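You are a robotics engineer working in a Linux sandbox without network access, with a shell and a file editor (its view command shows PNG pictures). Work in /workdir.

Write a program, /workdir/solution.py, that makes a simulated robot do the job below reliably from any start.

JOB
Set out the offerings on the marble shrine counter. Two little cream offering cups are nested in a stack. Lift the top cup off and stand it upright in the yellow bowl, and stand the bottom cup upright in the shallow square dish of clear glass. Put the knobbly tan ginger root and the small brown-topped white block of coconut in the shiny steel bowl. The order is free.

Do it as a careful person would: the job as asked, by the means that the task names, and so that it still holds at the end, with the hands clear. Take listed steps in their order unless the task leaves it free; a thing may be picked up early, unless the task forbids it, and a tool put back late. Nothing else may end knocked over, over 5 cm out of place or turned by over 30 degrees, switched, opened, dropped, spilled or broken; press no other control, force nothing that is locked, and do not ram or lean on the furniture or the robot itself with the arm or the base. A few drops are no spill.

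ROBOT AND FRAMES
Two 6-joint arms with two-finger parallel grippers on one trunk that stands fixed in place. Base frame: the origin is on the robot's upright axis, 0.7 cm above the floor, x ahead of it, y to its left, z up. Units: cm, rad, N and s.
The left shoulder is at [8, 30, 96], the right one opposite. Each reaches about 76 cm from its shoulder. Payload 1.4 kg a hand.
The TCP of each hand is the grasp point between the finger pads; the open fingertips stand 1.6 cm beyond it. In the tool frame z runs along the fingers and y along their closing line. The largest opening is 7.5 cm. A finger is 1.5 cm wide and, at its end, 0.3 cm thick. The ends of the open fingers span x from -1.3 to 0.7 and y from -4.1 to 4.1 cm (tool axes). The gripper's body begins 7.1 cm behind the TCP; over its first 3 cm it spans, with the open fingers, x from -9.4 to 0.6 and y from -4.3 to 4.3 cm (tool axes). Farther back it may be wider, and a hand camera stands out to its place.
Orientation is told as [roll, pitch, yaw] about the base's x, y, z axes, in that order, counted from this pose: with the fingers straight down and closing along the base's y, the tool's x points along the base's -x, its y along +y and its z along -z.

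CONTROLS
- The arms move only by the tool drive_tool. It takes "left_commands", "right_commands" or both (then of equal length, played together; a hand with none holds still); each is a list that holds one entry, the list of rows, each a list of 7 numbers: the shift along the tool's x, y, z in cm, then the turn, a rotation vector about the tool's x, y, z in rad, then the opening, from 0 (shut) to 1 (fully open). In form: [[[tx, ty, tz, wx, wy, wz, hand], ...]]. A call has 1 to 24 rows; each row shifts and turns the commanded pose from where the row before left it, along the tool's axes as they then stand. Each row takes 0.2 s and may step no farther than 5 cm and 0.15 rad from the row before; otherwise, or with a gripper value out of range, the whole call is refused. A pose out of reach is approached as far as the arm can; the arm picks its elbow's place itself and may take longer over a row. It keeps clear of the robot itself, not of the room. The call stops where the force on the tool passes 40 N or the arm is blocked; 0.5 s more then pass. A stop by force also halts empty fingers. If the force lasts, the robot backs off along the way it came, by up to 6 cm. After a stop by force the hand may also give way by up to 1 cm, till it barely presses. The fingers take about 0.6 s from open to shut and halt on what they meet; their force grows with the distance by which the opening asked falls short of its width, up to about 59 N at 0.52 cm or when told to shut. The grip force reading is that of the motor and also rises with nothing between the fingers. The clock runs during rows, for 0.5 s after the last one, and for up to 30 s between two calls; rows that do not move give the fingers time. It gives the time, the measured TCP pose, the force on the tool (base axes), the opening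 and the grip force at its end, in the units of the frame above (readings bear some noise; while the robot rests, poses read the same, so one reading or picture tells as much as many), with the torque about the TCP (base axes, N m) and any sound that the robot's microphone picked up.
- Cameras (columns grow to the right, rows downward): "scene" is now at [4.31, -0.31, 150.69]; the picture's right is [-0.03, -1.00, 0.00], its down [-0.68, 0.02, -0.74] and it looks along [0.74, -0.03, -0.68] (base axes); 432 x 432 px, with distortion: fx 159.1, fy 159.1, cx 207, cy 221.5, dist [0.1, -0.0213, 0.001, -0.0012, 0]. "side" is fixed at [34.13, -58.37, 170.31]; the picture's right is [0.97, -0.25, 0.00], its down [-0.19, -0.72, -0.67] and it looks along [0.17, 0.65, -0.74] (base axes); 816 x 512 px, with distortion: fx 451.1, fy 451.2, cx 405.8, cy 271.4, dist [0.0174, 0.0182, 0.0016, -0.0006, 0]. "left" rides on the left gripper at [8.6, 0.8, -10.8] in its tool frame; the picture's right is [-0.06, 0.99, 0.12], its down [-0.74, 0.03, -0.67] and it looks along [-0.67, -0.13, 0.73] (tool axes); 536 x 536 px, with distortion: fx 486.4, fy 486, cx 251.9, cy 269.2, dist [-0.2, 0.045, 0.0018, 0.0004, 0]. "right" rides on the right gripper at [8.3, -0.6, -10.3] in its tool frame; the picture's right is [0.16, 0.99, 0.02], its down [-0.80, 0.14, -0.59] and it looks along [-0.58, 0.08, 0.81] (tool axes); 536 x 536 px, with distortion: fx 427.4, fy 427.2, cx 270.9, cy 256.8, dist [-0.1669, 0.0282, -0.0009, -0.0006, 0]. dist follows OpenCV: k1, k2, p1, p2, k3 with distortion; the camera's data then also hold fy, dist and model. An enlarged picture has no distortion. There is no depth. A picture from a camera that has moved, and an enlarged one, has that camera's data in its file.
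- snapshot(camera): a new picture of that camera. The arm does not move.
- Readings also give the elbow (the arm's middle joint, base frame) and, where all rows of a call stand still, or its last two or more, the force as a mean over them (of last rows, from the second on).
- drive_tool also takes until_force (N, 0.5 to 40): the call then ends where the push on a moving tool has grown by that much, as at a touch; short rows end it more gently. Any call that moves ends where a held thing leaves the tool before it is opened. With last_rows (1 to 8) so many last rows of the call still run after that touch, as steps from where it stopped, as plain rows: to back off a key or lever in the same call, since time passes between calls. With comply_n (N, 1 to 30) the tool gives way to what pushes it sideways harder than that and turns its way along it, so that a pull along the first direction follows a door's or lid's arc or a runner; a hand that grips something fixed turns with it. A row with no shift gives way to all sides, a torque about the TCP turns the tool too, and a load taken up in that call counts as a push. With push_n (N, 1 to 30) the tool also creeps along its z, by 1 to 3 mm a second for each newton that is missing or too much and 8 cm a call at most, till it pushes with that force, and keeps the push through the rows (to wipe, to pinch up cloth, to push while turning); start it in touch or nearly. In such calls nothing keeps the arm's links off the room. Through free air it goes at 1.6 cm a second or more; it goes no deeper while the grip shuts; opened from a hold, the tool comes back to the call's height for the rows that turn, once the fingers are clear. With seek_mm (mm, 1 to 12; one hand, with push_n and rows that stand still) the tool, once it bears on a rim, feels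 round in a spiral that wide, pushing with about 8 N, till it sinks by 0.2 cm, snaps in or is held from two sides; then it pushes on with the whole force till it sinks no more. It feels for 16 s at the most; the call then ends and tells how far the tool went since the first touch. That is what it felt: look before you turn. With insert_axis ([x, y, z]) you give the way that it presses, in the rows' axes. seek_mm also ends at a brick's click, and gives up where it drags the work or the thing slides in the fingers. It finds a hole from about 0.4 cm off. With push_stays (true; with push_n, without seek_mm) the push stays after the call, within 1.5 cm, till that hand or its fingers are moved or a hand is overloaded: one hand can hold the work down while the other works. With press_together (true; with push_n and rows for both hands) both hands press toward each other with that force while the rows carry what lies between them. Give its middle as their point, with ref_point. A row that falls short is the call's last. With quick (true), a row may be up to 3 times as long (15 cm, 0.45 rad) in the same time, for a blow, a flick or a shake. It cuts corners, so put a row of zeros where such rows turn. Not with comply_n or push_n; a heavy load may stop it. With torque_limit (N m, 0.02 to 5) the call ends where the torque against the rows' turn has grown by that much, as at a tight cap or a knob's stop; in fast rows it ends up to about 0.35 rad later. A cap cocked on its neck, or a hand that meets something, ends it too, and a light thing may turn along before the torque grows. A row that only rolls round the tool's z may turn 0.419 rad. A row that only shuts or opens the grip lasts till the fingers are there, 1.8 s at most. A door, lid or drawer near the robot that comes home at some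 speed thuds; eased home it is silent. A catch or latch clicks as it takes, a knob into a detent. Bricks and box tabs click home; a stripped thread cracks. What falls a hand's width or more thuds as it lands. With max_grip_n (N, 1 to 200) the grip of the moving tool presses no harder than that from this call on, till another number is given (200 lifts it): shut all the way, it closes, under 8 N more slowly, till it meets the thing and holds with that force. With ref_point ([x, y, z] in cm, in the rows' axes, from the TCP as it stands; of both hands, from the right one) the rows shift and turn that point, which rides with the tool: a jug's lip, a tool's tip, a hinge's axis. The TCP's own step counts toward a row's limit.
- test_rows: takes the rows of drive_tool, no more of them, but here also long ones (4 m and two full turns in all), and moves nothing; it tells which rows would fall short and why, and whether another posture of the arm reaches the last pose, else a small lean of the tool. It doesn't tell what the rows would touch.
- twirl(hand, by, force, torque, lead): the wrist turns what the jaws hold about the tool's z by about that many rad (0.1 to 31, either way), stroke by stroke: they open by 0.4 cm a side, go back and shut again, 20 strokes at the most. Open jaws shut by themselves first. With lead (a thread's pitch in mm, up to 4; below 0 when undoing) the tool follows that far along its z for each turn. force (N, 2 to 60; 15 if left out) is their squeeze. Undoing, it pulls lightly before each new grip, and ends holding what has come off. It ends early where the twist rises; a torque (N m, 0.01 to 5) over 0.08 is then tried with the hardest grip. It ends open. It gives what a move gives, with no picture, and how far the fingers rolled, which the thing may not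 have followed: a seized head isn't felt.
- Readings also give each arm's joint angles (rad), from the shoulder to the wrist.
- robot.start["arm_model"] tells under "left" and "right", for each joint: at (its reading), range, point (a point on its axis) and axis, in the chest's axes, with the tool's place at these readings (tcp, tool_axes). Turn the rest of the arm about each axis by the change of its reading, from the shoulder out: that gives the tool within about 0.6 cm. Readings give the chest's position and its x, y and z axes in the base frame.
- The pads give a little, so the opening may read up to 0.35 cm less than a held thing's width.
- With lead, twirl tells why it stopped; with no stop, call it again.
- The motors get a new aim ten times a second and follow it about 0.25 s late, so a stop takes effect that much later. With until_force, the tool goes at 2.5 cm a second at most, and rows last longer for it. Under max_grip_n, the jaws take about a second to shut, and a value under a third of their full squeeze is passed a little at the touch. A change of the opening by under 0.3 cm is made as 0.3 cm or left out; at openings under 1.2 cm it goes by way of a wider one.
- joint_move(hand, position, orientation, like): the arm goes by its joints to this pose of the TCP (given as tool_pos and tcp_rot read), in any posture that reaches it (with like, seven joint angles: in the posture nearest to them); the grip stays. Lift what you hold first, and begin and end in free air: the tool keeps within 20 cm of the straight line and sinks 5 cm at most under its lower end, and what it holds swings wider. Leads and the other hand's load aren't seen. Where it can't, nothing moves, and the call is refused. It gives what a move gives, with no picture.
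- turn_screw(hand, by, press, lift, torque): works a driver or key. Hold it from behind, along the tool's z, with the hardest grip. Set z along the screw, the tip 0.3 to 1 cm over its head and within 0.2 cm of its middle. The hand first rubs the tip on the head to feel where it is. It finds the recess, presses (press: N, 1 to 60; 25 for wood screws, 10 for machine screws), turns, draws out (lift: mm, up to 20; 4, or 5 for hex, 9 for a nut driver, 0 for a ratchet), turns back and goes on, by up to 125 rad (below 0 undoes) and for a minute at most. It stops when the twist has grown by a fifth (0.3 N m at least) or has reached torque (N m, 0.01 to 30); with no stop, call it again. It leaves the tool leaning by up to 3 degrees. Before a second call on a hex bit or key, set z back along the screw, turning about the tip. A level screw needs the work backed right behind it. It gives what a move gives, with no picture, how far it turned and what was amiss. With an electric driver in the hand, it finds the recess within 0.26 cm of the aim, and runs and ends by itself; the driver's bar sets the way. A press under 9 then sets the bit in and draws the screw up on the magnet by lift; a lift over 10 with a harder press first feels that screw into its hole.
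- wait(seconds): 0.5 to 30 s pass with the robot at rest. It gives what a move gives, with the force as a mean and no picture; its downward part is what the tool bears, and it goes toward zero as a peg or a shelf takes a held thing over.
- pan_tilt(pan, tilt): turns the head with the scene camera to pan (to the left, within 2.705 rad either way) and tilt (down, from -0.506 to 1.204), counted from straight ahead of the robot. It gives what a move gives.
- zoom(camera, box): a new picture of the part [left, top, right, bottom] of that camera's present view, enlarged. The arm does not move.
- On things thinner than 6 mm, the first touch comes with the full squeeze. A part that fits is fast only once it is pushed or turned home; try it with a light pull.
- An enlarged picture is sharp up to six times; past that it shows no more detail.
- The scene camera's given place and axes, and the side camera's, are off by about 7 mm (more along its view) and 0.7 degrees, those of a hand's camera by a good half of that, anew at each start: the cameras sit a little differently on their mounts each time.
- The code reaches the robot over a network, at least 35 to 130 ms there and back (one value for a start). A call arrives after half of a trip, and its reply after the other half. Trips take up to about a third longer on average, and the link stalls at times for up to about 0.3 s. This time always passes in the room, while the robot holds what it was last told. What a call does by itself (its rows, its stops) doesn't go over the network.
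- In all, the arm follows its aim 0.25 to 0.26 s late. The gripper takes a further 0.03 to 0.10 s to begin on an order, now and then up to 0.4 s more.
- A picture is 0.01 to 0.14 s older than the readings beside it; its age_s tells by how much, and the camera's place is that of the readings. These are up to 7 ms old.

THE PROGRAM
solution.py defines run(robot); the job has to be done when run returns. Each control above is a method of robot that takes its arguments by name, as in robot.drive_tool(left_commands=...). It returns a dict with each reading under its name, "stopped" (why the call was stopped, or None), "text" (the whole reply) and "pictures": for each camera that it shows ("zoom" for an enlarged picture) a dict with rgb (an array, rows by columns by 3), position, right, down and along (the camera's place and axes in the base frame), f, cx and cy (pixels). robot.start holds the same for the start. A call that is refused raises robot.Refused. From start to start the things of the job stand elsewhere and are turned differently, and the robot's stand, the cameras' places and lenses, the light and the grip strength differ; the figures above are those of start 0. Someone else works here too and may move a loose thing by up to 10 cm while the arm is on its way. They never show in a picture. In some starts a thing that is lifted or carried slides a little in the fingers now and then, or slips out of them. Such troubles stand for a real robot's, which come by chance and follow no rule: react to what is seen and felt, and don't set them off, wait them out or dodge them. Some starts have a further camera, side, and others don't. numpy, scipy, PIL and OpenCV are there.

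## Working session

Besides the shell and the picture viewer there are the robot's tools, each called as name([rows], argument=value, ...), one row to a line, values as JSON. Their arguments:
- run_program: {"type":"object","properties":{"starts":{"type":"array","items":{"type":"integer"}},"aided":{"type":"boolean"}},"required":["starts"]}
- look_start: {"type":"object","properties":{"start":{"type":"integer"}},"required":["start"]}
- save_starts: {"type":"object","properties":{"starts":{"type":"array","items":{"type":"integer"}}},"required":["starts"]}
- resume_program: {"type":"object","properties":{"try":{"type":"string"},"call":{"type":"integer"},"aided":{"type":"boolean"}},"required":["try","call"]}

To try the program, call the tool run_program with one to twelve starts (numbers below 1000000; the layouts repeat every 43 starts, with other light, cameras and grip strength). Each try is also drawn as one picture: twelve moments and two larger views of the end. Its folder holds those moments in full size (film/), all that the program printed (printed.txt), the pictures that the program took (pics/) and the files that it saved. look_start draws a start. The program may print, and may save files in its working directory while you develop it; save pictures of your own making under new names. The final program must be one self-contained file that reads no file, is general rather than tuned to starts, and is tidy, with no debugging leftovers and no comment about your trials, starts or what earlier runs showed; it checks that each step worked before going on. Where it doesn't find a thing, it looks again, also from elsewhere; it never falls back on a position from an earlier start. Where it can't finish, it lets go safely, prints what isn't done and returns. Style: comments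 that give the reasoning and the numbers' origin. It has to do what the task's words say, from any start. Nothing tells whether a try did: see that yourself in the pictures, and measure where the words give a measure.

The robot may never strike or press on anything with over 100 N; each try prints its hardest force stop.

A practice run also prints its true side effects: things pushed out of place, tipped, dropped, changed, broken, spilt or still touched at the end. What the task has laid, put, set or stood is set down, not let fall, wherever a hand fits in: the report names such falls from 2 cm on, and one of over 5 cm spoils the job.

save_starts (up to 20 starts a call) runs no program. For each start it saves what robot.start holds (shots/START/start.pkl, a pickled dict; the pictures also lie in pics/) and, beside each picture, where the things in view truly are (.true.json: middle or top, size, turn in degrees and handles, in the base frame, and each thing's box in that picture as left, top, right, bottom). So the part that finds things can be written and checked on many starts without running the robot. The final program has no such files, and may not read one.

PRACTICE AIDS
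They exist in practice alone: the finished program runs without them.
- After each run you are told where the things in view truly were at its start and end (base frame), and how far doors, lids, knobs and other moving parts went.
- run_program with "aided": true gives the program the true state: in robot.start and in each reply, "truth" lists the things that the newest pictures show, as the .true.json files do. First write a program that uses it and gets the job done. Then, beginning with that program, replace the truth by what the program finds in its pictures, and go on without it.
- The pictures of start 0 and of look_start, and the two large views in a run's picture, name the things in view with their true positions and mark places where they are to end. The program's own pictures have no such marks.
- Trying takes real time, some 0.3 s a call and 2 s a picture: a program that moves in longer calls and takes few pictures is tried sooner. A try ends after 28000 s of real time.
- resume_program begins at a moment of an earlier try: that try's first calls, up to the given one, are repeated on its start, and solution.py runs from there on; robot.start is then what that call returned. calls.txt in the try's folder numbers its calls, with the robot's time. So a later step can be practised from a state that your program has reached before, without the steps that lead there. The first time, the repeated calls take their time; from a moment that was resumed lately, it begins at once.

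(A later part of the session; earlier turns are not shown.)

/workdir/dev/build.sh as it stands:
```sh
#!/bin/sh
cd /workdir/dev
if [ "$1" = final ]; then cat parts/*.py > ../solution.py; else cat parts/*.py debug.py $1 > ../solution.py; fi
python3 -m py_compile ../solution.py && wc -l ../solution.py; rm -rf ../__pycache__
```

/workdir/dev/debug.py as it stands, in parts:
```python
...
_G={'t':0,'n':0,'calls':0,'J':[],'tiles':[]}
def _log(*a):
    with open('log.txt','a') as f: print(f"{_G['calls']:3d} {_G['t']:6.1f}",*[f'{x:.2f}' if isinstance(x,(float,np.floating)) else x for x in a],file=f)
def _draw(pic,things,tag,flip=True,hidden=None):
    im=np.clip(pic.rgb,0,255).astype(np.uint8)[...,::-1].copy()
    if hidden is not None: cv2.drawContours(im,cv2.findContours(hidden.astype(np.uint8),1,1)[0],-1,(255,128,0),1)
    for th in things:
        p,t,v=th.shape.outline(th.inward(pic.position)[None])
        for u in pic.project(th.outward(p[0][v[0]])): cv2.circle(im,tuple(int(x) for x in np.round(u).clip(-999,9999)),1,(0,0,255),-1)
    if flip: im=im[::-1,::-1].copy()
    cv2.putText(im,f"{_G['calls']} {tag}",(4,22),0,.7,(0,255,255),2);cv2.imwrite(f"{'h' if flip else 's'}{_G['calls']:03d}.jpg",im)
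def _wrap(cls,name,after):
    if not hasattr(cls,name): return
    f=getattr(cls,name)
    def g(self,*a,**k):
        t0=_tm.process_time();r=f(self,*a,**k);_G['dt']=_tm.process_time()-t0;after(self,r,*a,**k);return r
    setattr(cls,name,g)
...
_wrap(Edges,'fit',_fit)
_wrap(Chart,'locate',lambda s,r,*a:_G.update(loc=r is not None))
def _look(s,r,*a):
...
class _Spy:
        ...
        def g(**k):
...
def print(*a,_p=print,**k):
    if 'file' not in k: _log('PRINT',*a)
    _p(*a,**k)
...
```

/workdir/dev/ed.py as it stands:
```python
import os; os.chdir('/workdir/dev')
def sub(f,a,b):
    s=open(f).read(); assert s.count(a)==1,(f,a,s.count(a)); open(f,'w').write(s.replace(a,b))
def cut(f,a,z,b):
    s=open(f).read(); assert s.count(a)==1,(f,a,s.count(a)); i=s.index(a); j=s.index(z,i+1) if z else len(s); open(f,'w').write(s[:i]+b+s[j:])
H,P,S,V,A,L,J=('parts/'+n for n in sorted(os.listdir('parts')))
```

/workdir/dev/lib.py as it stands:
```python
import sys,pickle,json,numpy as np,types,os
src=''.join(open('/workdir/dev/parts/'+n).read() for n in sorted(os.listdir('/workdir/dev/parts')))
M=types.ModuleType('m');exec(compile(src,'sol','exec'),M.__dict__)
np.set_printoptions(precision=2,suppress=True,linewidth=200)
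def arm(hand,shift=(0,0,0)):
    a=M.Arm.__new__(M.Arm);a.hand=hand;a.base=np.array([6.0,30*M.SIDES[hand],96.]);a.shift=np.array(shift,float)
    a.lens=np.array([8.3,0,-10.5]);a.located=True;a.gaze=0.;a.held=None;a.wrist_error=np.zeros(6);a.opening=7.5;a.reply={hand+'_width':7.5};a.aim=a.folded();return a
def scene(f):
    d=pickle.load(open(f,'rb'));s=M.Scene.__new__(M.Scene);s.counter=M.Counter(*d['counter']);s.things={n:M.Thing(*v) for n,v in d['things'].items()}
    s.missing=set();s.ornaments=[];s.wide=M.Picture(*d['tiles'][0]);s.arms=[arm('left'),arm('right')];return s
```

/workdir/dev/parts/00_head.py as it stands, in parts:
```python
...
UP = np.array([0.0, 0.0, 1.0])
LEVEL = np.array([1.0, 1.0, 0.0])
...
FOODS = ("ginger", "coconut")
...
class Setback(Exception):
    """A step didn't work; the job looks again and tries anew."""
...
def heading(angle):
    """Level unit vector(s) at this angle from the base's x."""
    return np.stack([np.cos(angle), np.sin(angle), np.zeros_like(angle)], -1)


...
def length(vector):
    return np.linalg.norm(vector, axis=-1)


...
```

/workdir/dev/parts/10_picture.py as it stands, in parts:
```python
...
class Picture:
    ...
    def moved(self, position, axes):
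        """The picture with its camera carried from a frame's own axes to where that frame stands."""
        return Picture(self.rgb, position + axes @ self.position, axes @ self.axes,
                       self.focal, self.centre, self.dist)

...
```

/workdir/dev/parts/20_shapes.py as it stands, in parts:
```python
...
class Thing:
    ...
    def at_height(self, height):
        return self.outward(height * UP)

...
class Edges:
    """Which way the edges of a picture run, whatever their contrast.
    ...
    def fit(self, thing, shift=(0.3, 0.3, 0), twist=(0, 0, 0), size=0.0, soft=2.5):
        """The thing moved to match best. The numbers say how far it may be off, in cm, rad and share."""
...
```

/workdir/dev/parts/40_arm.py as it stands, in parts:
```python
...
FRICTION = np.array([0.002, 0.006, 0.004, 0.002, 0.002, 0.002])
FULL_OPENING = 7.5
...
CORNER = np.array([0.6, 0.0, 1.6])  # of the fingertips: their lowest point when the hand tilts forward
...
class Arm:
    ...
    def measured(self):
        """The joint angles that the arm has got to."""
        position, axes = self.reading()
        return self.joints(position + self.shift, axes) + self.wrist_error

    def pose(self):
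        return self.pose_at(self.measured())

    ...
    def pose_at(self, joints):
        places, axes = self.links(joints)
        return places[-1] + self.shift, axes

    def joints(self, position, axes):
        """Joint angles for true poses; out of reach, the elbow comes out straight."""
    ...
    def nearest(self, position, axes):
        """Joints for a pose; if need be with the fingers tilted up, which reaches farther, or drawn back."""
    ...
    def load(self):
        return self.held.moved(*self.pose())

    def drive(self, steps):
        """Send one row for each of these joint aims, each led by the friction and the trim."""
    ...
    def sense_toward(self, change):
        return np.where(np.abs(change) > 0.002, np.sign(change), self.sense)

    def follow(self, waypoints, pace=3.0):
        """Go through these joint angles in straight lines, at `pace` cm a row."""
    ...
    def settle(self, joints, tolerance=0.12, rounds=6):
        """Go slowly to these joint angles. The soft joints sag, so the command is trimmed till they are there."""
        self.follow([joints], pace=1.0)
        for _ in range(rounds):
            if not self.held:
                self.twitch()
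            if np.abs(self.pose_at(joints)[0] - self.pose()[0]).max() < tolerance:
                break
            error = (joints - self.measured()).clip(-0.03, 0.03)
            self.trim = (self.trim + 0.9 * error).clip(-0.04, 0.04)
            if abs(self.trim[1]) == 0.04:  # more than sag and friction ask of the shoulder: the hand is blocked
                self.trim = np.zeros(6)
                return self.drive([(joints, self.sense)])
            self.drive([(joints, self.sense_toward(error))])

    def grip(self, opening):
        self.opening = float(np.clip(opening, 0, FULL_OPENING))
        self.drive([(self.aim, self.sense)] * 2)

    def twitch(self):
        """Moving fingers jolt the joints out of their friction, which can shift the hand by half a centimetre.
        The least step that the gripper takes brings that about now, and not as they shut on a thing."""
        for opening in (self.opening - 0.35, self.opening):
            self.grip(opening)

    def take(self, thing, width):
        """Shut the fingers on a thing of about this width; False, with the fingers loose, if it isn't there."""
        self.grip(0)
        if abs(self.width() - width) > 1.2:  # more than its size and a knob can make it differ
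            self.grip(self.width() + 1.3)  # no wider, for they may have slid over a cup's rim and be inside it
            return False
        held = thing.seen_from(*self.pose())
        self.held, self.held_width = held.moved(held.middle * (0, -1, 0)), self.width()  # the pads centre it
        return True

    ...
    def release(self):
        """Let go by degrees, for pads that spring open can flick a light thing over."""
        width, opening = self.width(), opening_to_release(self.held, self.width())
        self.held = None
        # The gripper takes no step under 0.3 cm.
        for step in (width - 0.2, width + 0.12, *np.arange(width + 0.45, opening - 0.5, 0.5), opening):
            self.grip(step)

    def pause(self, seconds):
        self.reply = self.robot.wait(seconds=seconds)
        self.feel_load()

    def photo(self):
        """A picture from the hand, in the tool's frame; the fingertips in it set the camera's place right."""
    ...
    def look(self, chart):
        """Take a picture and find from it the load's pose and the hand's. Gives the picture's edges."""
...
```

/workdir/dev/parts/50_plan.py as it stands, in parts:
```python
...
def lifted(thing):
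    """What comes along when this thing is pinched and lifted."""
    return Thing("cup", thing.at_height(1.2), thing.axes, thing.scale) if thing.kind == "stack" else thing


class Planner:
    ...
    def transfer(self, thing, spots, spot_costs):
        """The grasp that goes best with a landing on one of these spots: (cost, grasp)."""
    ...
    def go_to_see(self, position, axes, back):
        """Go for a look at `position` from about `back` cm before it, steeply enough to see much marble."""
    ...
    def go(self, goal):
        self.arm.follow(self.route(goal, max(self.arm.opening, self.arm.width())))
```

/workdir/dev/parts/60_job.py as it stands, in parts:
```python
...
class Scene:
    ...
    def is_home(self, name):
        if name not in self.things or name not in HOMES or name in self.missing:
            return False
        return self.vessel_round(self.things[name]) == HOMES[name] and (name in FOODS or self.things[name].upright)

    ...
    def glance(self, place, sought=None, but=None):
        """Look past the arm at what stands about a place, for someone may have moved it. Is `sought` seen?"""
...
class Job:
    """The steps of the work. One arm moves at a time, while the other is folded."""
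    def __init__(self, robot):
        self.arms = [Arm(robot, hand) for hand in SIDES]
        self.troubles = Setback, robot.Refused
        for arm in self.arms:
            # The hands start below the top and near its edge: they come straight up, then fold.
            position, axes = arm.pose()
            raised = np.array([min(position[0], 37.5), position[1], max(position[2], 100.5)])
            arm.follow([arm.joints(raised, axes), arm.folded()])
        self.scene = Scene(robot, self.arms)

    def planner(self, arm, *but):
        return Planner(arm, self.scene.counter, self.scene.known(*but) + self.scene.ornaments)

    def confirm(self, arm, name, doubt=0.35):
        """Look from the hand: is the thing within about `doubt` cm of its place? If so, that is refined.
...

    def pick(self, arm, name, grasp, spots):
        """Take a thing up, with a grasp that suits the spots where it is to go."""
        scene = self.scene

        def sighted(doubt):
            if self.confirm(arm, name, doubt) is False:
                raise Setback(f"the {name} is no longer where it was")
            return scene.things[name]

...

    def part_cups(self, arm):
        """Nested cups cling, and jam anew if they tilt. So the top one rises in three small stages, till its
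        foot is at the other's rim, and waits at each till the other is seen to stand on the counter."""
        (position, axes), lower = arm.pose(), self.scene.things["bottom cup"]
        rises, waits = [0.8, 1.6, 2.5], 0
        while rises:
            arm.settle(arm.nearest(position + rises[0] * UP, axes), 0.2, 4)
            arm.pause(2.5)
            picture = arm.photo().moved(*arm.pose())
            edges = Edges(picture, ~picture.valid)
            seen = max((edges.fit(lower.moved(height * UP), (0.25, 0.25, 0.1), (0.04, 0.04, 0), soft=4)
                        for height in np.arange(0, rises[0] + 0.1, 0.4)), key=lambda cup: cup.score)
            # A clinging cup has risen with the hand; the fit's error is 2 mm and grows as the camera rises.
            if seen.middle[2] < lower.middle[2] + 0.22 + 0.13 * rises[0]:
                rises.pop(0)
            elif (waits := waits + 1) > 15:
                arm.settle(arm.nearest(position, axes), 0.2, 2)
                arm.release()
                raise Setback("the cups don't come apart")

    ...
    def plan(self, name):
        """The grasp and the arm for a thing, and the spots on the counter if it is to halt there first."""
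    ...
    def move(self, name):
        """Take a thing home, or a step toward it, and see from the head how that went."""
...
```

```bash
cd /workdir/dev; cat > t15.py <<'E'
import sys,glob
from lib import *
for d in sorted(glob.glob('/workdir/runs/'+sys.argv[1])):
    J=pickle.load(open(d+'/joints.pkl','rb'));print(d[14:]);n=0
    for i in range(len(J)-2):
        a,b,c=J[i:i+3]
        if b[1]==2 and c[1]==2 and (a[1]!=2 or not np.allclose(J[i-1][4],a[4])) and np.allclose(a[2],c[2]) and n<int(sys.argv[2]):
            A=arm(a[0]);n+=1;f=lambda v:(v*1e3).round().astype(int)[:4];z=lambda j:(A.pose_at(j[5])[0]-A.pose_at(j[2])[0])[2]
            print('  cmd',f(a[3]*M.FRICTION+a[4]),'pre',f(a[5]-a[2]),'post',f(c[5]-c[2]),f'z {z(a):.2f} {z(b):.2f} {z(c):.2f}')
E
python3 t15.py '065_start231' 12; python3 t15.py '065_start65' 10;  python3 t15.py '065_start197' 6
```

```text
065_start231
  cmd [ 2 -6  4 -2] pre [-1  6  3  4] post [-1 -1 21 -6] z -0.52 -0.66 -0.65
  cmd [  3  -5 -23   8] pre [  0   1 -19  12] post [  2  -1 -22  10] z 0.49 0.73 0.74
  cmd [ 1 -5  6 -5] pre [ 2 -1  7 -7] post [ 1  0  8 -1] z -0.11 -0.14 -0.26
  cmd [ 0 -5 -9 -4] pre [ 2 -3 -8 -2] post [ 0 -4 -4 -5] z 0.49 0.45 0.41
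  cmd [ 0 11  2  5] pre [ 0  3 -7  5] post [0 5 6 3] z 0.04 -0.63 -0.50
  cmd [  0  -6 -11  -2] pre [  0   2 -10  -2] post [ -1   2 -16   0] z 0.30 0.31 0.47
  cmd [-3 -8  3  3] pre [-2 -1  2  1] post [ -3   3 -14  11] z -0.06 0.24 0.24
  cmd [  4 -10  24 -11] pre [ 1  4 15 -7] post [ 1  3 16 -7] z -0.67 -0.69 -0.69
  cmd [  4 -13   1  -1] pre [ -1   5 -14   9] post [  1   3 -17  10] z 0.13 0.31 0.32
  cmd [  2 -16  25 -14] pre [ -2  -1  35 -21] post [  1   0  22 -13] z -0.98 -0.82 -0.64
  cmd [  1 -16  -3   2] pre [ -1  -1 -17   9] post [ -1  -1 -16   8] z 0.57 0.56 0.53
  cmd [  2 -15  19  -9] pre [  0  -4  15 -10] post [ 1 -1  9 -5] z -0.21 -0.22 -0.22
065_start65
  cmd [ 2 -6  4 -2] pre [-1 13 -3  3] post [0 8 6 2] z -0.74 -0.76 -0.77
  cmd [  2 -13  -9  -4] pre [ 0  1  6 -1] post [  0  -6  11 -17] z -0.34 0.15 0.18
  cmd [  1   4 -19  16] pre [  0  -5 -11  12] post [ 1 -7 -6  4] z 0.60 0.59 0.61
  cmd [ 1 10 -6  8] pre [  0  -4 -12   8] post [ -1  -3 -13   9] z 0.57 0.58 0.57
  cmd [ 2 13  6  0] pre [ 1 -4 13 -4] post [ 0 -4 12 -4] z -0.23 -0.22 -0.18
  cmd [  2  17 -13   7] pre [-1 -4 13 -5] post [-3  6 -8  6] z -0.22 -0.15 -0.12
  cmd [ -2  17 -13   7] pre [-1  3 -6 10] post [ 0  4 -3  3] z -0.10 -0.11 -0.19
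  cmd [-2  1 -2  1] pre [ 0  3 -5  6] post [ 1  2 10 -5] z -0.04 -0.09 -0.47
  cmd [ -2  -1 -19  10] pre [  0   3 -11   6] post [ -1   3 -11   3] z 0.18 0.22 0.23
  cmd [-2 -4 -1  3] pre [ 0  3 -5  4] post [-1  2  1  2] z -0.05 0.07 -0.15
065_start197
  cmd [-2 -6  4 -2] pre [ 0  8 -1  8] post [ 0  3 11  1] z -0.53 -0.56 -0.57
  cmd [ -2  -8 -14  -3] pre [ 1 -5 -9 -8] post [  0  -6 -15  -1] z 0.67 0.86 0.94
  cmd [-1  9  8 -2] pre [ -2  -1  17 -11] post [ 1  0 14 -6] z -0.45 -0.52 -0.47
  cmd [ -2   9 -13   8] pre [ -1   1 -16  12] post [  0   3 -18  13] z 0.40 0.43 0.34
  cmd [-2 -5 11 -8] pre [ 0  0 10 -9] post [  1   1  20 -11] z -0.26 -0.32 -0.67
  cmd [ -3  -6 -15   6] pre [ 2 -4 -7  5] post [  2  -4 -27  13] z 0.41 0.78 1.07
```

```bash
cd /workdir/dev; cat > x13.py <<'E'

def _settle(self,joints,gain,lead,rows,tw,tol=0.12,rounds=6):
    self.follow([joints],pace=1.0);n=0
    for k in range(rounds+1):
        if tw==1: self.twitch()
        ok=lambda:np.abs(self.pose_at(joints)[0]-self.pose()[0]).max()<tol
        if tw==2 and (ok() or k==rounds): self.twitch()
        if ok() or k==rounds: break
        error=(joints-self.measured()).clip(-.03,.03);old=self.trim+self.sense*FRICTION
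        self.trim=(self.trim+gain*error).clip(-.04,.04);sense=self.sense_toward(error)*lead
        d=self.trim+sense*FRICTION-old;n+=1
        self.drive([(joints-d*(1-(i+1)/rows),sense) for i in range(rows)])
    return n
def _run(robot):
    job=Job(robot);g,arm,_=job.plan('top cup');arm.opening=6.5
    job.planner(arm).go_to_see(g.position+9*UP,g.axes,7);arm.look(job.scene.chart)
    rng=np.random.default_rng(1);S=np.array([1,1,0,0,0,0.]);G=np.array([.9,.9,.4,.5,.6,.6])
    V={'old':(.9,1,1,0),'soft':(G,S,1,0),'softramp':(G,S,3,0),'softtw':(G,S,1,1),'softramptw':(G,S,3,1),'ramptw':(.8,S,3,1),'softramptw2':(G,S,3,2)}
    for rep in range(6):
        for name,v in V.items():
            p=g.position+6*UP+rng.uniform(-1.5,1.5,3)*LEVEL-2*heading(arm.aim[0]);arm.trim=np.zeros(6);arm.opening=6.5
            arm.follow([arm.nearest(p+3.2*UP,g.axes)]);j=arm.nearest(p,g.axes)
            n=_settle(arm,j,*v);e0=arm.pose()[0]-arm.pose_at(j)[0];arm.grip(4.7);e1=arm.pose()[0]-arm.pose_at(j)[0]
            _log('EXP',name,n,e0[2],e1[2],length(e1*LEVEL))
E
cat > exp.py <<'E'
import sys,glob,collections,numpy as np
D=collections.defaultdict(list)
for f in glob.glob(f'/workdir/runs/{sys.argv[1]}*/log.txt'):
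    for l in open(f):
        w=l.split()
        if len(w)>2 and w[2]=='EXP': D[w[3]].append([float(x) for x in w[4:]])
for k,v in D.items():
    v=np.array(v);r=lambda x:f'{np.sqrt((x**2).mean()):.2f}/{abs(x).max():.2f}'
    print(f'{k:12s} n {len(v)} rounds {v[:,0].mean():.1f} full {(v[:,0]==6).sum()} before {r(v[:,1])} after {r(v[:,2])} mean {v[:,2].mean():.2f} jump {r(v[:,2]-v[:,1])} level {r(v[:,3])}')
E
sh build.sh x13.py
```

```text
1863 ../solution.py
```

run_program(starts=[237,231,197,65], aided=true)

```text
start 237: the program ran to its end; ended at 529 s after 463 calls; force stops 0; side effects: none; picture: runs/066_start237/film.png
truly, at the start (base frame, cm): offering cup middle [63.8, -3.9, 98.0], turned -179.0 degrees; yellow dish middle [69.3, -14.7, 98.1], turned 91.0 degrees; offering cup middle [63.8, -3.9, 96.9], turned -179.0 degrees; glass ashtray middle [64.4, -32.4, 96.4], turned -95.0 degrees; fresh ginger root middle [61.5, 19.3, 96.2], turned -170.0 degrees; weighing bowl middle [76.3, 12.2, 97.9], turned -111.0 degrees; dried coconut piece middle [63.5, 27.2, 95.9], turned 131.0 degrees; incense bowl middle [66.9, 52.0, 99.6], turned 171.0 degrees; pagoda ornament middle [77.7, 38.7, 108.1], turned -171.0 degrees; pagoda ornament middle [80.7, -28.7, 109.7], turned -175.0 degrees
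truly, at the end (base frame, cm): offering cup middle [63.8, -3.9, 98.0], turned -179.0 degrees; yellow dish middle [69.3, -14.7, 98.1], turned 91.0 degrees; offering cup middle [63.8, -3.9, 96.9], turned -179.0 degrees; glass ashtray middle [64.4, -32.4, 96.4], turned -95.0 degrees; fresh ginger root middle [61.5, 19.3, 96.2], turned -170.0 degrees; weighing bowl middle [76.3, 12.2, 97.9], turned -111.0 degrees; dried coconut piece middle [63.5, 27.2, 95.9], turned 131.0 degrees; pagoda ornament middle [80.7, -28.7, 109.7], turned -175.0 degrees

start 231: the program ran to its end; ended at 518 s after 458 calls; force stops 0; side effects: none; picture: runs/066_start231/film.png
truly, at the start (base frame, cm): offering cup middle [59.3, -8.9, 97.0], turned 177.0 degrees; yellow dish middle [59.3, -21.7, 97.1], turned -94.0 degrees; offering cup middle [59.3, -8.9, 95.8], turned 177.0 degrees; glass ashtray middle [55.6, -41.8, 95.3], turned 64.0 degrees; fresh ginger root middle [56.6, 16.1, 95.1], turned 82.0 degrees; weighing bowl middle [75.8, 10.7, 96.8], turned -40.0 degrees; dried coconut piece middle [63.5, 36.1, 94.8], turned 144.0 degrees; incense bowl middle [68.0, 48.5, 98.5], turned 170.0 degrees; pagoda ornament middle [72.9, -32.2, 109.4], turned 179.0 degrees; pagoda ornament middle [78.5, 32.3, 106.4], turned 131.0 degrees
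truly, at the end (base frame, cm): offering cup middle [59.3, -8.9, 97.0], turned 177.0 degrees; yellow dish middle [59.3, -21.7, 97.1], turned -94.0 degrees; offering cup middle [59.3, -8.9, 95.8], turned 177.0 degrees; glass ashtray middle [55.6, -41.8, 95.3], turned 64.0 degrees; fresh ginger root middle [56.6, 16.1, 95.1], turned 82.0 degrees; weighing bowl middle [75.8, 10.7, 96.8], turned -40.0 degrees; dried coconut piece middle [63.5, 36.1, 94.8], turned 144.0 degrees; pagoda ornament middle [72.9, -32.2, 109.4], turned 179.0 degrees

start 197: the program ran to its end; ended at 635 s after 565 calls; force stops 0; side effects: none; picture: runs/066_start197/film.png
truly, at the start (base frame, cm): offering cup middle [54.7, 0.8, 98.9], turned -175.0 degrees; yellow dish middle [55.5, -12.5, 99.0], turned 123.0 degrees; offering cup middle [54.7, 0.8, 97.8], turned -175.0 degrees; glass ashtray middle [70.3, -32.4, 97.3], turned 179.0 degrees; fresh ginger root middle [50.2, 36.7, 97.1], turned -75.0 degrees; weighing bowl middle [59.2, 13.0, 98.8], turned 18.0 degrees; dried coconut piece middle [59.2, 34.4, 96.8], turned -84.0 degrees; incense bowl middle [54.0, 59.1, 100.5], turned 155.0 degrees; pagoda ornament middle [70.8, 36.0, 107.4], turned -179.0 degrees
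truly, at the end (base frame, cm): offering cup middle [54.7, 0.8, 98.9], turned -175.0 degrees; yellow dish middle [55.5, -12.5, 99.0], turned 123.0 degrees; offering cup middle [54.7, 0.8, 97.8], turned -175.0 degrees; glass ashtray middle [70.3, -32.4, 97.3], turned 179.0 degrees; fresh ginger root middle [50.2, 36.7, 97.1], turned -75.0 degrees; weighing bowl middle [59.2, 13.0, 98.8], turned 18.0 degrees; dried coconut piece middle [59.2, 34.4, 96.8], turned -84.0 degrees; pagoda ornament middle [75.7, -15.2, 111.3], turned 146.0 degrees; pagoda ornament middle [70.8, 36.0, 107.4], turned -179.0 degrees

start 65: the program ran to its end; ended at 483 s after 405 calls; force stops 0; side effects: none; picture: runs/066_start65/film.png
truly, at the start (base frame, cm): offering cup middle [63.8, -3.9, 98.0], turned -179.0 degrees; yellow dish middle [69.3, -14.7, 98.1], turned 91.0 degrees; offering cup middle [63.8, -3.9, 96.9], turned -179.0 degrees; glass ashtray middle [64.4, -32.4, 96.4], turned -95.0 degrees; fresh ginger root middle [61.5, 19.3, 96.2], turned -170.0 degrees; weighing bowl middle [76.3, 12.2, 97.9], turned -111.0 degrees; dried coconut piece middle [63.5, 27.2, 95.9], turned 131.0 degrees; incense bowl middle [66.9, 52.0, 99.6], turned 171.0 degrees; pagoda ornament middle [77.7, 38.7, 108.1], turned -171.0 degrees; pagoda ornament middle [80.7, -28.7, 109.7], turned -175.0 degrees
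truly, at the end (base frame, cm): offering cup middle [63.8, -3.9, 98.0], turned -179.0 degrees; yellow dish middle [69.3, -14.7, 98.1], turned 91.0 degrees; offering cup middle [63.8, -3.9, 96.9], turned -179.0 degrees; glass ashtray middle [64.4, -32.4, 96.4], turned -95.0 degrees; fresh ginger root middle [61.5, 19.3, 96.2], turned -170.0 degrees; weighing bowl middle [76.3, 12.2, 97.9], turned -111.0 degrees; dried coconut piece middle [63.5, 27.2, 95.9], turned 131.0 degrees; pagoda ornament middle [80.7, -28.7, 109.7], turned -175.0 degrees
```

```bash
cd /workdir/dev; python3 exp.py 066
```

```text
old          n 24 rounds 3.7 full 9 before 0.55/1.71 after 0.37/0.73 mean 0.11 jump 0.48/1.04 level 0.08/0.13
soft         n 24 rounds 4.2 full 12 before 0.20/0.43 after 0.43/0.89 mean -0.07 jump 0.38/0.86 level 0.12/0.25
softramp     n 24 rounds 3.6 full 8 before 0.31/1.45 after 0.41/1.46 mean 0.14 jump 0.31/0.65 level 0.11/0.20
softtw       n 24 rounds 3.4 full 7 before 0.14/0.48 after 0.34/1.00 mean 0.05 jump 0.30/0.93 level 0.08/0.21
softramptw   n 24 rounds 2.9 full 3 before 0.15/0.49 after 0.34/0.90 mean -0.09 jump 0.33/0.94 level 0.09/0.16
ramptw       n 24 rounds 4.0 full 12 before 0.45/1.73 after 0.58/1.89 mean 0.18 jump 0.40/1.09 level 0.12/0.27
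softramptw2  n 24 rounds 4.2 full 7 before 0.15/0.42 after 0.31/0.86 mean 0.18 jump 0.31/0.75 level 0.08/0.12
```

```bash
cd /workdir/dev; for s in 237 231 197 65; do python3 exp.py 066_start$s | grep -E "old|softramptw " | cut -c1-110; done; cat > x14.py <<'E'

def _run(robot):
    job=Job(robot);g,arm,_=job.plan('top cup');arm.opening=6.5
    job.planner(arm).go_to_see(g.position+9*UP,g.axes,7);arm.look(job.scene.chart)
    rng=np.random.default_rng(1)
    for rep in range(5):
        p=g.position+6*UP+rng.uniform(-1.5,1.5,3)*LEVEL-2*heading(arm.aim[0]);arm.trim=np.zeros(6);arm.opening=6.5
        arm.follow([arm.nearest(p+3.2*UP,g.axes)]);j=arm.nearest(p,g.axes);arm.follow([j],1.0)
        z=lambda:f'{(arm.pose()[0]-arm.pose_at(j)[0])[2]:.2f}'
        o=[z(),'wait']
        for i in range(5): arm.pause(.5);o.append(z())
        o.append('hold')
        for i in range(3): arm.grip(6.5);o.append(z())
        o.append('tw')
        for w in (6.15,6.5)*3: arm.grip(w);o.append(z())
        o.append('big')
        for w in (4.7,6.5)*2: arm.grip(w);o.append(z());arm.pause(.5);o.append('('+z()+')')
        print(*o)
E
sh build.sh x14.py
```

```text
old          n 6 rounds 2.5 full 1 before 0.31/0.75 after 0.12/0.20 mean 0.02 jump 0.33/0.74 level 0.07/0.13
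softramptw   n 6 rounds 3.3 full 0 before 0.07/0.12 after 0.14/0.29 mean 0.00 jump 0.11/0.22 level 0.09/0.16
old          n 6 rounds 4.3 full 3 before 0.79/1.71 after 0.41/0.67 mean -0.07 jump 0.48/1.04 level 0.09/0.13
softramptw   n 6 rounds 2.3 full 0 before 0.07/0.12 after 0.37/0.73 mean -0.09 jump 0.33/0.71 level 0.06/0.10
old          n 6 rounds 5.8 full 5 before 0.68/1.00 after 0.52/0.73 mean 0.29 jump 0.68/0.97 level 0.05/0.10
softramptw   n 6 rounds 4.0 full 2 before 0.27/0.49 after 0.37/0.61 mean -0.16 jump 0.34/0.54 level 0.10/0.15
old          n 6 rounds 2.2 full 0 before 0.07/0.11 after 0.33/0.70 mean 0.19 jump 0.35/0.73 level 0.09/0.13
softramptw   n 6 rounds 2.0 full 1 before 0.11/0.23 after 0.40/0.90 mean -0.12 jump 0.43/0.94 level 0.09/0.13
1857 ../solution.py
```

run_program(starts=[231,197], aided=true)

```text
start 231: the program ran to its end; ended at 162 s after 131 calls; force stops 0; side effects: none; picture: runs/067_start231/film.png
truly, at the start (base frame, cm): offering cup middle [59.3, -8.9, 97.0], turned 177.0 degrees; yellow dish middle [59.3, -21.7, 97.1], turned -94.0 degrees; offering cup middle [59.3, -8.9, 95.8], turned 177.0 degrees; glass ashtray middle [55.6, -41.8, 95.3], turned 64.0 degrees; fresh ginger root middle [56.6, 16.1, 95.1], turned 82.0 degrees; weighing bowl middle [75.8, 10.7, 96.8], turned -40.0 degrees; dried coconut piece middle [63.5, 36.1, 94.8], turned 144.0 degrees; incense bowl middle [68.0, 48.5, 98.5], turned 170.0 degrees; pagoda ornament middle [72.9, -32.2, 109.4], turned 179.0 degrees; pagoda ornament middle [78.5, 32.3, 106.4], turned 131.0 degrees
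truly, at the end (base frame, cm): offering cup middle [59.3, -8.9, 97.0], turned 177.0 degrees; yellow dish middle [59.3, -21.7, 97.1], turned -94.0 degrees; offering cup middle [59.3, -8.9, 95.8], turned 177.0 degrees; glass ashtray middle [55.6, -41.8, 95.3], turned 64.0 degrees; fresh ginger root middle [56.6, 16.1, 95.1], turned 82.0 degrees; weighing bowl middle [75.8, 10.7, 96.8], turned -40.0 degrees; dried coconut piece middle [63.5, 36.1, 94.8], turned 144.0 degrees; pagoda ornament middle [72.9, -32.2, 109.4], turned 179.0 degrees
0.38 wait 0.32 0.32 0.32 0.32 0.32 hold 0.32 0.32 0.32 tw -0.33 0.15 -0.43 -0.25 -0.36 0.13 big -0.54 (-0.55) -0.26 (-0.25) -0.31 (-0.74) -0.73 (-0.73)
0.33 wait 0.32 0.32 0.32 0.32 0.32 hold 0.32 0.32 0.32 tw 0.42 0.25 0.24 0.20 0.35 0.37 big -0.22 (-0.22) -0.73 (-0.73) -0.32 (-0.32) -0.59 (-0.59)
0.33 wait 0.30 0.30 0.30 0.30 0.30 hold 0.30 0.30 0.30 tw 0.45 0.11 0.19 -0.37 -0.38 -0.53 big -0.51 (-0.51) -0.49 (-0.49) -0.24 (-0.24) -0.69 (-0.69)
-0.39 wait -0.44 -0.44 -0.44 -0.44 -0.44 hold -0.44 -0.44 -0.44 tw -0.46 -0.42 -0.15 -0.04 -0.06 -0.13 big -0.20 (-0.20) -0.19 (-0.19) 0.04 (0.04) 0.04 (0.04)
-0.16 wait -0.18 -0.18 -0.18 -0.18 -0.18 hold -0.18 -0.18 -0.18 tw -0.22 -0.21 -0.21 -0.22 -0.22 -0.23 big -0.25 (-0.25) -0.26 (-0.26) -0.26 (-0.26) -0.25 (-0.25)

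start 197: the program ran to its end; ended at 170 s after 131 calls; force stops 0; side effects: none; picture: runs/067_start197/film.png
truly, at the start (base frame, cm): offering cup middle [54.7, 0.8, 98.9], turned -175.0 degrees; yellow dish middle [55.5, -12.5, 99.0], turned 123.0 degrees; offering cup middle [54.7, 0.8, 97.8], turned -175.0 degrees; glass ashtray middle [70.3, -32.4, 97.3], turned 179.0 degrees; fresh ginger root middle [50.2, 36.7, 97.1], turned -75.0 degrees; weighing bowl middle [59.2, 13.0, 98.8], turned 18.0 degrees; dried coconut piece middle [59.2, 34.4, 96.8], turned -84.0 degrees; incense bowl middle [54.0, 59.1, 100.5], turned 155.0 degrees; pagoda ornament middle [70.8, 36.0, 107.4], turned -179.0 degrees
truly, at the end (base frame, cm): offering cup middle [54.7, 0.8, 98.9], turned -175.0 degrees; yellow dish middle [55.5, -12.5, 99.0], turned 123.0 degrees; offering cup middle [54.7, 0.8, 97.8], turned -175.0 degrees; glass ashtray middle [70.3, -32.4, 97.3], turned 179.0 degrees; fresh ginger root middle [50.2, 36.7, 97.1], turned -75.0 degrees; weighing bowl middle [59.2, 13.0, 98.8], turned 18.0 degrees; dried coconut piece middle [59.2, 34.4, 96.8], turned -84.0 degrees; pagoda ornament middle [75.7, -15.2, 111.3], turned 146.0 degrees; pagoda ornament middle [70.8, 36.0, 107.4], turned -179.0 degrees
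0.40 wait 0.31 0.31 0.31 0.31 0.31 hold 0.31 0.31 0.31 tw 0.09 0.24 0.28 -0.13 -0.15 -0.10 big 0.06 (0.06) 0.25 (0.25) 0.01 (0.02) -0.77 (-0.77)
-0.55 wait -0.57 -0.57 -0.57 -0.57 -0.57 hold -0.57 -0.57 -0.57 tw -0.05 -0.05 -0.07 -0.07 -0.07 -0.07 big -0.07 (-0.07) -0.07 (-0.07) -0.07 (-0.07) -0.07 (-0.07)
-0.54 wait -0.50 -0.50 -0.50 -0.50 -0.50 hold -0.50 -0.50 -0.50 tw 0.17 0.23 0.24 0.11 0.34 0.31 big 0.20 (-0.16) 0.56 (0.56) 0.34 (0.35) 0.56 (0.56)
-0.32 wait -0.32 -0.32 -0.32 -0.32 -0.32 hold -0.32 -0.32 -0.32 tw -0.71 -0.59 -0.51 0.00 -0.29 -0.35 big -0.44 (-0.44) -0.32 (-0.32) -0.57 (-0.57) -0.71 (-0.71)
0.05 wait 0.12 0.12 0.12 0.12 0.12 hold 0.12 0.12 0.12 tw -0.01 0.09 -0.03 -0.40 0.31 0.04 big 0.54 (0.54) 0.53 (0.53) 0.53 (0.53) 0.53 (0.53)
```

```bash
cd /workdir/dev; grep -v " part" ../runs/059_start194/log.txt | sed -n 11,34p | cut -c1-150; cat > /tmp/e.py <<'E'
from ed import *
sub(A,"""            if not self.held:
                self.twitch()
""","")
cut(A,"    def twitch(self):","    def take(self","")
cut(J,"    def pick(self, arm","        position, axes = arm.pose()\n        scene.things[name] = lifted",'''    def sight(self, arm, name, doubt):
        """A thing's place as the hand's camera refines it; the step ends if the thing has gone."""
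        if self.confirm(arm, name, doubt) is False:
            raise Setback(f"the {name} is no longer where it was")
        return self.scene.things[name]

    def pick(self, arm, name, grasp, spots):
        """Take a thing up, with a grasp that suits the spots where it is to go."""
        scene = self.scene
        arm.opening = FULL_OPENING
        self.planner(arm).go_to_see(grasp.position + 7 * UP, grasp.axes, 7)
        offset = grasp.position - scene.things[name].place
        thing = self.sight(arm, name, 0.35)
        scene.glance(grasp.position, but=name)
        grasp = self.planner(arm, name).transfer(thing, *spots)[1] or grasp._replace(position=thing.place + offset)
        arm.opening = grasp.opening
        along_pads = UP - grasp.axes[2, 1] * grasp.axes[:, 1]
        self.planner(arm).go(arm.nearest(grasp.position + 3.2 * along_pads, grasp.axes))
        thing = self.pinch(arm, name, grasp, grasp.position - thing.place)
''')
sub(J,"    def part_cups(self, arm):",'''    def pinch(self, arm, name, grasp, offset):
        """Come down to `offset` from the thing's place, by sight, and shut the fingers. Gives the thing."""
        thing = self.sight(arm, name, 0.25)
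        for _ in range(5):
            if arm.held:
                arm.release()
            for _ in range(4):
                arm.settle(arm.nearest(thing.place + offset, grasp.axes))
                # From down here the camera sees the flat foods edge-on, which tells little but their height.
                thing = self.sight(arm, name, 0.05 if name in FOODS else 0.15)
                if length(thing.place + offset - arm.pose()[0]) < (0.25 if thing.kind == "stack" else 0.35):
                    break
            if not arm.take(lifted(thing), grasp.width):
                raise Setback(f"the fingers missed the {name}")
            if thing.kind != "stack" or self.holds_top_cup(arm, thing):
                break
        return thing

    def holds_top_cup(self, arm, stack):
        """Are the shut fingertips seen well below the top rim, yet not past the other, 1.2 cm below it?

        The arm may tremble by half a centimetre while the fingers move. The tips' last millimetre is rounded off.
        """
        position, axes = arm.pose()
        picture = arm.photo().moved(position, axes)
        seen = Edges(picture, ~picture.valid).fit(stack, (0.25, 0.25, 0.3), (0.03, 0.03, 0), soft=5)
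        return 0.7 < (seen.at_height(4.8) - position - axes @ CORNER)[2] < 1.3

    def part_cups(self, arm):''')
s=open('debug.py').read()
s=s.replace("_wrap(Chart,","""def _ht(s,r,arm,st):
    E,f,_=_G['fit'];p,R=arm.pose();_log('  DEPTH',(f.at_height(4.8)-p-R@CORNER)[2],'lift',(f.place-st.place)[2],'score',f.score,r);_draw(E.picture,[f],'depth')
_wrap(Job,'holds_top_cup',_ht)
_wrap(Chart,""")
open('debug.py','w').write(s)
E
PYTHONPATH=. python3 /tmp/e.py; cat > x12.py <<'E'

_h=Job.holds_top_cup
def _h2(s,*a):
    _G['n']+=1;return _h(s,*a) and _G['n']>3
Job.holds_top_cup=_h2
def _run(robot):
    job=Job(robot);job.move('top cup')
    if not job.scene.is_home('top cup'): job.move('top cup')
E
sh build.sh x12.py
```

```text
 17   46.4   settle [ 0.05 -0.    0.01] trim [ -1 -11  -2  -4   5  -4] F [1.1, 0.9, -2.0]
 18   46.4   look r reg [-0.51  1.08 -0.66] [ 1.62 -1.61  1.16]
 18   46.4   confirm top cup 0.54 [ 0.03  0.01 -0.05]
 19   48.7   grip 0.00 -> 4.64 27.40
 22   51.7   settle [-0.01 -0.03 -0.12] trim [ -1   3  -8 -10   3   2] F [-14.0, -6.0, -4.3]
 28   58.4   settle [ 0.    0.04 -0.12] trim [ 1 -9 -5 -7  1  1] F [6.3, 2.7, 0.1]
 33   64.5   settle [-0.03 -0.05 -0.11] trim [ 1  7 -9 -5  0  0] F [-13.7, -5.8, -5.3]
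 37   69.5   look r reg [-0.47  0.97 -0.57] [ 1.57 -1.63  1.24] held [1.7  0.08 1.95] lean 1 0.74
 37   69.5   landing 1.44 yaw 14 tilt 55 fall 0.00 total 0.00 0.0s
 39   72.2   look r reg [-0.26  0.63 -0.41] [ 2.14 -1.01  1.77] held [1.71 0.04 1.9 ] lean 6 0.82
 39   72.2   confirm yellow 0.65 [-0.   -0.22 -0.09]
 41   74.3   look r NOREG [-0.26  0.63 -0.32] [ 2.14 -1.01  1.77] held [1.68 0.04 1.91] lean 6 0.78
 41   74.3   confirm yellow 0.69 [ 0.23  0.35 -0.04]
 41   74.3   landing 1.33 yaw 14 tilt 55 fall 0.00 total 0.00 0.0s
 44   78.1   settle [ 0.08 -0.13  0.89] trim [ -2  -4 -27   7   1  -1] F [14.1, 3.2, 3.8]
 49   81.4   touch [ 0.07 -0.07  2.12] [(69.7, -14.2, 99.6, 2), (63.7, -4.0, 96.9, 0)]
 50   83.0   grip 4.46 -> 4.68 16.70
 51   84.6   grip 4.78 -> 4.76 0.00
 52   86.2   grip 5.11 -> 5.08 0.10
 53   87.2   grip 5.70 -> 5.68 0.00
 62   95.5 survey |yel 68.5,-14.2 1.58 |ste 75.7,12.7 1.48 |gla 64.2,-32.1 1.33 |gin 61.1,20.2 1.50 |coc 63.1,28.0 1.28 |top 67.3,-12.9 1.35H |bot 63.
 62   95.5   truth |cup0 68.6,-13.5 y161 t0 |yell 69.3,-14.7 y91 t0 |cup1 63.7,-4.0 y-179 t0 |glas 64.4,-32.4 y-95 t0 |ging 61.5,19.3 y-170 t0 |stee 7
 62   95.5 transfer left cup reach 64 none 0.2s
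 62   95.5 transfer right cup reach 61 0.11 grasp 0.06 yaw 25 tilt 50 4.70 0.1s
1861 ../solution.py
```

run_program(starts=[237,188,231,197,65,27], aided=true)

```text
start 237: the program ran to its end; ended at 108 s after 90 calls; force stops 0; side effects: none; picture: runs/068_start237/film.png
truly, at the start (base frame, cm): offering cup middle [63.8, -3.9, 98.0], turned -179.0 degrees; yellow dish middle [69.3, -14.7, 98.1], turned 91.0 degrees; offering cup middle [63.8, -3.9, 96.9], turned -179.0 degrees; glass ashtray middle [64.4, -32.4, 96.4], turned -95.0 degrees; fresh ginger root middle [61.5, 19.3, 96.2], turned -170.0 degrees; weighing bowl middle [76.3, 12.2, 97.9], turned -111.0 degrees; dried coconut piece middle [63.5, 27.2, 95.9], turned 131.0 degrees; incense bowl middle [66.9, 52.0, 99.6], turned 171.0 degrees; pagoda ornament middle [77.7, 38.7, 108.1], turned -171.0 degrees; pagoda ornament middle [80.7, -28.7, 109.7], turned -175.0 degrees
truly, at the end (base frame, cm): offering cup middle [69.8, -14.6, 97.3], turned 165.0 degrees; yellow dish middle [69.3, -14.7, 98.1], turned 91.0 degrees; offering cup middle [63.6, -4.1, 96.9], turned 177.0 degrees; glass ashtray middle [64.4, -32.4, 96.4], turned -95.0 degrees; fresh ginger root middle [61.5, 19.3, 96.2], turned -170.0 degrees; weighing bowl middle [76.3, 12.2, 97.9], turned -111.0 degrees; dried coconut piece middle [63.5, 27.2, 95.9], turned 131.0 degrees

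start 188: the program ran to its end; ended at 126 s after 102 calls; force stops 0; side effects: none; picture: runs/068_start188/film.png
truly, at the start (base frame, cm): offering cup middle [59.3, -8.9, 97.0], turned 177.0 degrees; yellow dish middle [59.3, -21.7, 97.1], turned -94.0 degrees; offering cup middle [59.3, -8.9, 95.8], turned 177.0 degrees; glass ashtray middle [55.6, -41.8, 95.3], turned 64.0 degrees; fresh ginger root middle [56.6, 16.1, 95.1], turned 82.0 degrees; weighing bowl middle [75.8, 10.7, 96.8], turned -40.0 degrees; dried coconut piece middle [63.5, 36.1, 94.8], turned 144.0 degrees; incense bowl middle [68.0, 48.5, 98.5], turned 170.0 degrees; pagoda ornament middle [72.9, -32.2, 109.4], turned 179.0 degrees; pagoda ornament middle [78.5, 32.3, 106.4], turned 131.0 degrees
truly, at the end (base frame, cm): offering cup middle [67.5, -17.1, 96.2], turned 164.0 degrees; yellow dish middle [67.6, -17.2, 97.1], turned -98.0 degrees; offering cup middle [59.2, -8.9, 95.8], turned 176.0 degrees; glass ashtray middle [55.6, -41.8, 95.3], turned 64.0 degrees; fresh ginger root middle [56.6, 16.1, 95.1], turned 82.0 degrees; weighing bowl middle [75.8, 10.7, 96.8], turned -40.0 degrees; dried coconut piece middle [63.5, 36.1, 94.8], turned 144.0 degrees

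start 231: the program ran to its end; ended at 140 s after 131 calls; force stops 0; side effects: none; picture: runs/068_start231/film.png
truly, at the start (base frame, cm): offering cup middle [59.3, -8.9, 97.0], turned 177.0 degrees; yellow dish middle [59.3, -21.7, 97.1], turned -94.0 degrees; offering cup middle [59.3, -8.9, 95.8], turned 177.0 degrees; glass ashtray middle [55.6, -41.8, 95.3], turned 64.0 degrees; fresh ginger root middle [56.6, 16.1, 95.1], turned 82.0 degrees; weighing bowl middle [75.8, 10.7, 96.8], turned -40.0 degrees; dried coconut piece middle [63.5, 36.1, 94.8], turned 144.0 degrees; incense bowl middle [68.0, 48.5, 98.5], turned 170.0 degrees; pagoda ornament middle [72.9, -32.2, 109.4], turned 179.0 degrees; pagoda ornament middle [78.5, 32.3, 106.4], turned 131.0 degrees
truly, at the end (base frame, cm): offering cup middle [59.7, -21.8, 96.2], turned 163.0 degrees; yellow dish middle [59.3, -21.7, 97.1], turned -94.0 degrees; offering cup middle [58.9, -8.9, 95.8], turned 176.0 degrees; glass ashtray middle [55.6, -41.8, 95.3], turned 64.0 degrees; fresh ginger root middle [56.6, 16.1, 95.1], turned 82.0 degrees; weighing bowl middle [75.8, 10.7, 96.8], turned -40.0 degrees; dried coconut piece middle [63.5, 36.1, 94.8], turned 144.0 degrees

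start 197: the program ran to its end; ended at 119 s after 98 calls; force stops 0; side effects: none; picture: runs/068_start197/film.png
truly, at the start (base frame, cm): offering cup middle [54.7, 0.8, 98.9], turned -175.0 degrees; yellow dish middle [55.5, -12.5, 99.0], turned 123.0 degrees; offering cup middle [54.7, 0.8, 97.8], turned -175.0 degrees; glass ashtray middle [70.3, -32.4, 97.3], turned 179.0 degrees; fresh ginger root middle [50.2, 36.7, 97.1], turned -75.0 degrees; weighing bowl middle [59.2, 13.0, 98.8], turned 18.0 degrees; dried coconut piece middle [59.2, 34.4, 96.8], turned -84.0 degrees; incense bowl middle [54.0, 59.1, 100.5], turned 155.0 degrees; pagoda ornament middle [70.8, 36.0, 107.4], turned -179.0 degrees
truly, at the end (base frame, cm): offering cup middle [55.8, -12.5, 98.2], turned 170.0 degrees; yellow dish middle [55.5, -12.5, 99.0], turned 123.0 degrees; offering cup middle [54.4, 0.7, 97.8], turned -177.0 degrees; glass ashtray middle [70.3, -32.4, 97.3], turned 179.0 degrees; fresh ginger root middle [50.2, 36.7, 97.1], turned -75.0 degrees; weighing bowl middle [59.2, 13.0, 98.8], turned 18.0 degrees; dried coconut piece middle [59.2, 34.4, 96.8], turned -84.0 degrees

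start 65: the program ran to its end; ended at 120 s after 98 calls; force stops 0; side effects: none; picture: runs/068_start65/film.png
truly, at the start (base frame, cm): offering cup middle [63.8, -3.9, 98.0], turned -179.0 degrees; yellow dish middle [69.3, -14.7, 98.1], turned 91.0 degrees; offering cup middle [63.8, -3.9, 96.9], turned -179.0 degrees; glass ashtray middle [64.4, -32.4, 96.4], turned -95.0 degrees; fresh ginger root middle [61.5, 19.3, 96.2], turned -170.0 degrees; weighing bowl middle [76.3, 12.2, 97.9], turned -111.0 degrees; dried coconut piece middle [63.5, 27.2, 95.9], turned 131.0 degrees; incense bowl middle [66.9, 52.0, 99.6], turned 171.0 degrees; pagoda ornament middle [77.7, 38.7, 108.1], turned -171.0 degrees; pagoda ornament middle [80.7, -28.7, 109.7], turned -175.0 degrees
truly, at the end (base frame, cm): offering cup middle [69.8, -14.6, 97.3], turned 169.0 degrees; yellow dish middle [69.2, -14.7, 98.1], turned 90.0 degrees; offering cup middle [63.5, -4.0, 96.9], turned -179.0 degrees; glass ashtray middle [64.4, -32.4, 96.4], turned -95.0 degrees; fresh ginger root middle [61.5, 19.3, 96.2], turned -170.0 degrees; weighing bowl middle [76.3, 12.2, 97.9], turned -111.0 degrees; dried coconut piece middle [63.5, 27.2, 95.9], turned 131.0 degrees

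start 27: the program ran to its end; ended at 98 s after 82 calls; force stops 0; side effects: none; picture: runs/068_start27/film.png
truly, at the start (base frame, cm): offering cup middle [38.9, 11.1, 98.8], turned -180.0 degrees; yellow dish middle [41.1, -5.5, 98.8], turned 60.0 degrees; offering cup middle [38.9, 11.1, 97.6], turned -180.0 degrees; glass ashtray middle [37.1, -22.7, 97.0], turned 167.0 degrees; fresh ginger root middle [49.1, 54.7, 96.9], turned -67.0 degrees; weighing bowl middle [52.3, 16.2, 98.6], turned -90.0 degrees; dried coconut piece middle [49.0, 41.5, 96.6], turned 33.0 degrees; offering vase middle [41.9, -60.9, 104.7], turned 127.0 degrees; pagoda ornament middle [58.2, 49.3, 107.4], turned -180.0 degrees; pagoda ornament middle [56.6, -38.0, 114.8], turned 139.0 degrees; incense bowl middle [42.6, 67.3, 100.3], turned -176.0 degrees; pagoda ornament middle [59.1, -70.7, 119.5], turned -180.0 degrees; pagoda ornament middle [56.7, -16.7, 110.9], turned -150.0 degrees
truly, at the end (base frame, cm): offering cup middle [41.1, -5.6, 98.0], turned 166.0 degrees; yellow dish middle [41.1, -5.5, 98.8], turned 60.0 degrees; offering cup middle [38.9, 11.0, 97.6], turned -179.0 degrees; glass ashtray middle [37.1, -22.7, 97.0], turned 167.0 degrees; fresh ginger root middle [49.1, 54.7, 96.9], turned -67.0 degrees; weighing bowl middle [52.3, 16.2, 98.6], turned -90.0 degrees; dried coconut piece middle [49.0, 41.5, 96.6], turned 33.0 degrees; pagoda ornament middle [56.7, -16.7, 110.9], turned -150.0 degrees
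```

```bash
cd /workdir/dev; for d in ../runs/068*; do echo $d $(grep -c " part" $d/log.txt); grep -E "DEPTH|PRINT" $d/log.txt | cut -c20- | tr '\n' ';'; echo; done
```

```text
../runs/068_start188 15
1.07 lift 0.08 score 0.65 True;1.19 lift 0.09 score 0.56 True;0.97 lift 0.19 score 0.45 True;1.31 lift 0.01 score 0.57 False;0.95 lift -0.05 score 0.56 True;
../runs/068_start197 15
1.20 lift 0.12 score 0.63 True;1.51 lift 0.04 score 0.56 False;1.13 lift 0.03 score 0.59 True;1.07 lift 0.07 score 0.56 True;
../runs/068_start231 15
1.13 lift 0.08 score 0.69 True;0.87 lift 0.01 score 0.61 True;0.93 lift 0.05 score 0.49 True;1.02 lift 0.02 score 0.60 True;
../runs/068_start237 15
0.99 lift 0.05 score 0.50 True;0.98 lift 0.01 score 0.51 True;0.83 lift 0.03 score 0.44 True;0.23 lift 0.01 score 0.38 False;1.03 lift 0.02 score 0.49 True;
../runs/068_start27 15
0.97 lift 0.06 score 0.65 True;0.87 lift -0.01 score 0.57 True;0.94 lift 0.05 score 0.56 True;0.97 lift 0.01 score 0.56 True;
../runs/068_start65 15
1.11 lift -0.02 score 0.56 True;1.09 lift 0.01 score 0.52 True;1.06 lift 0.03 score 0.53 True;0.95 lift 0.06 score 0.46 True;
```

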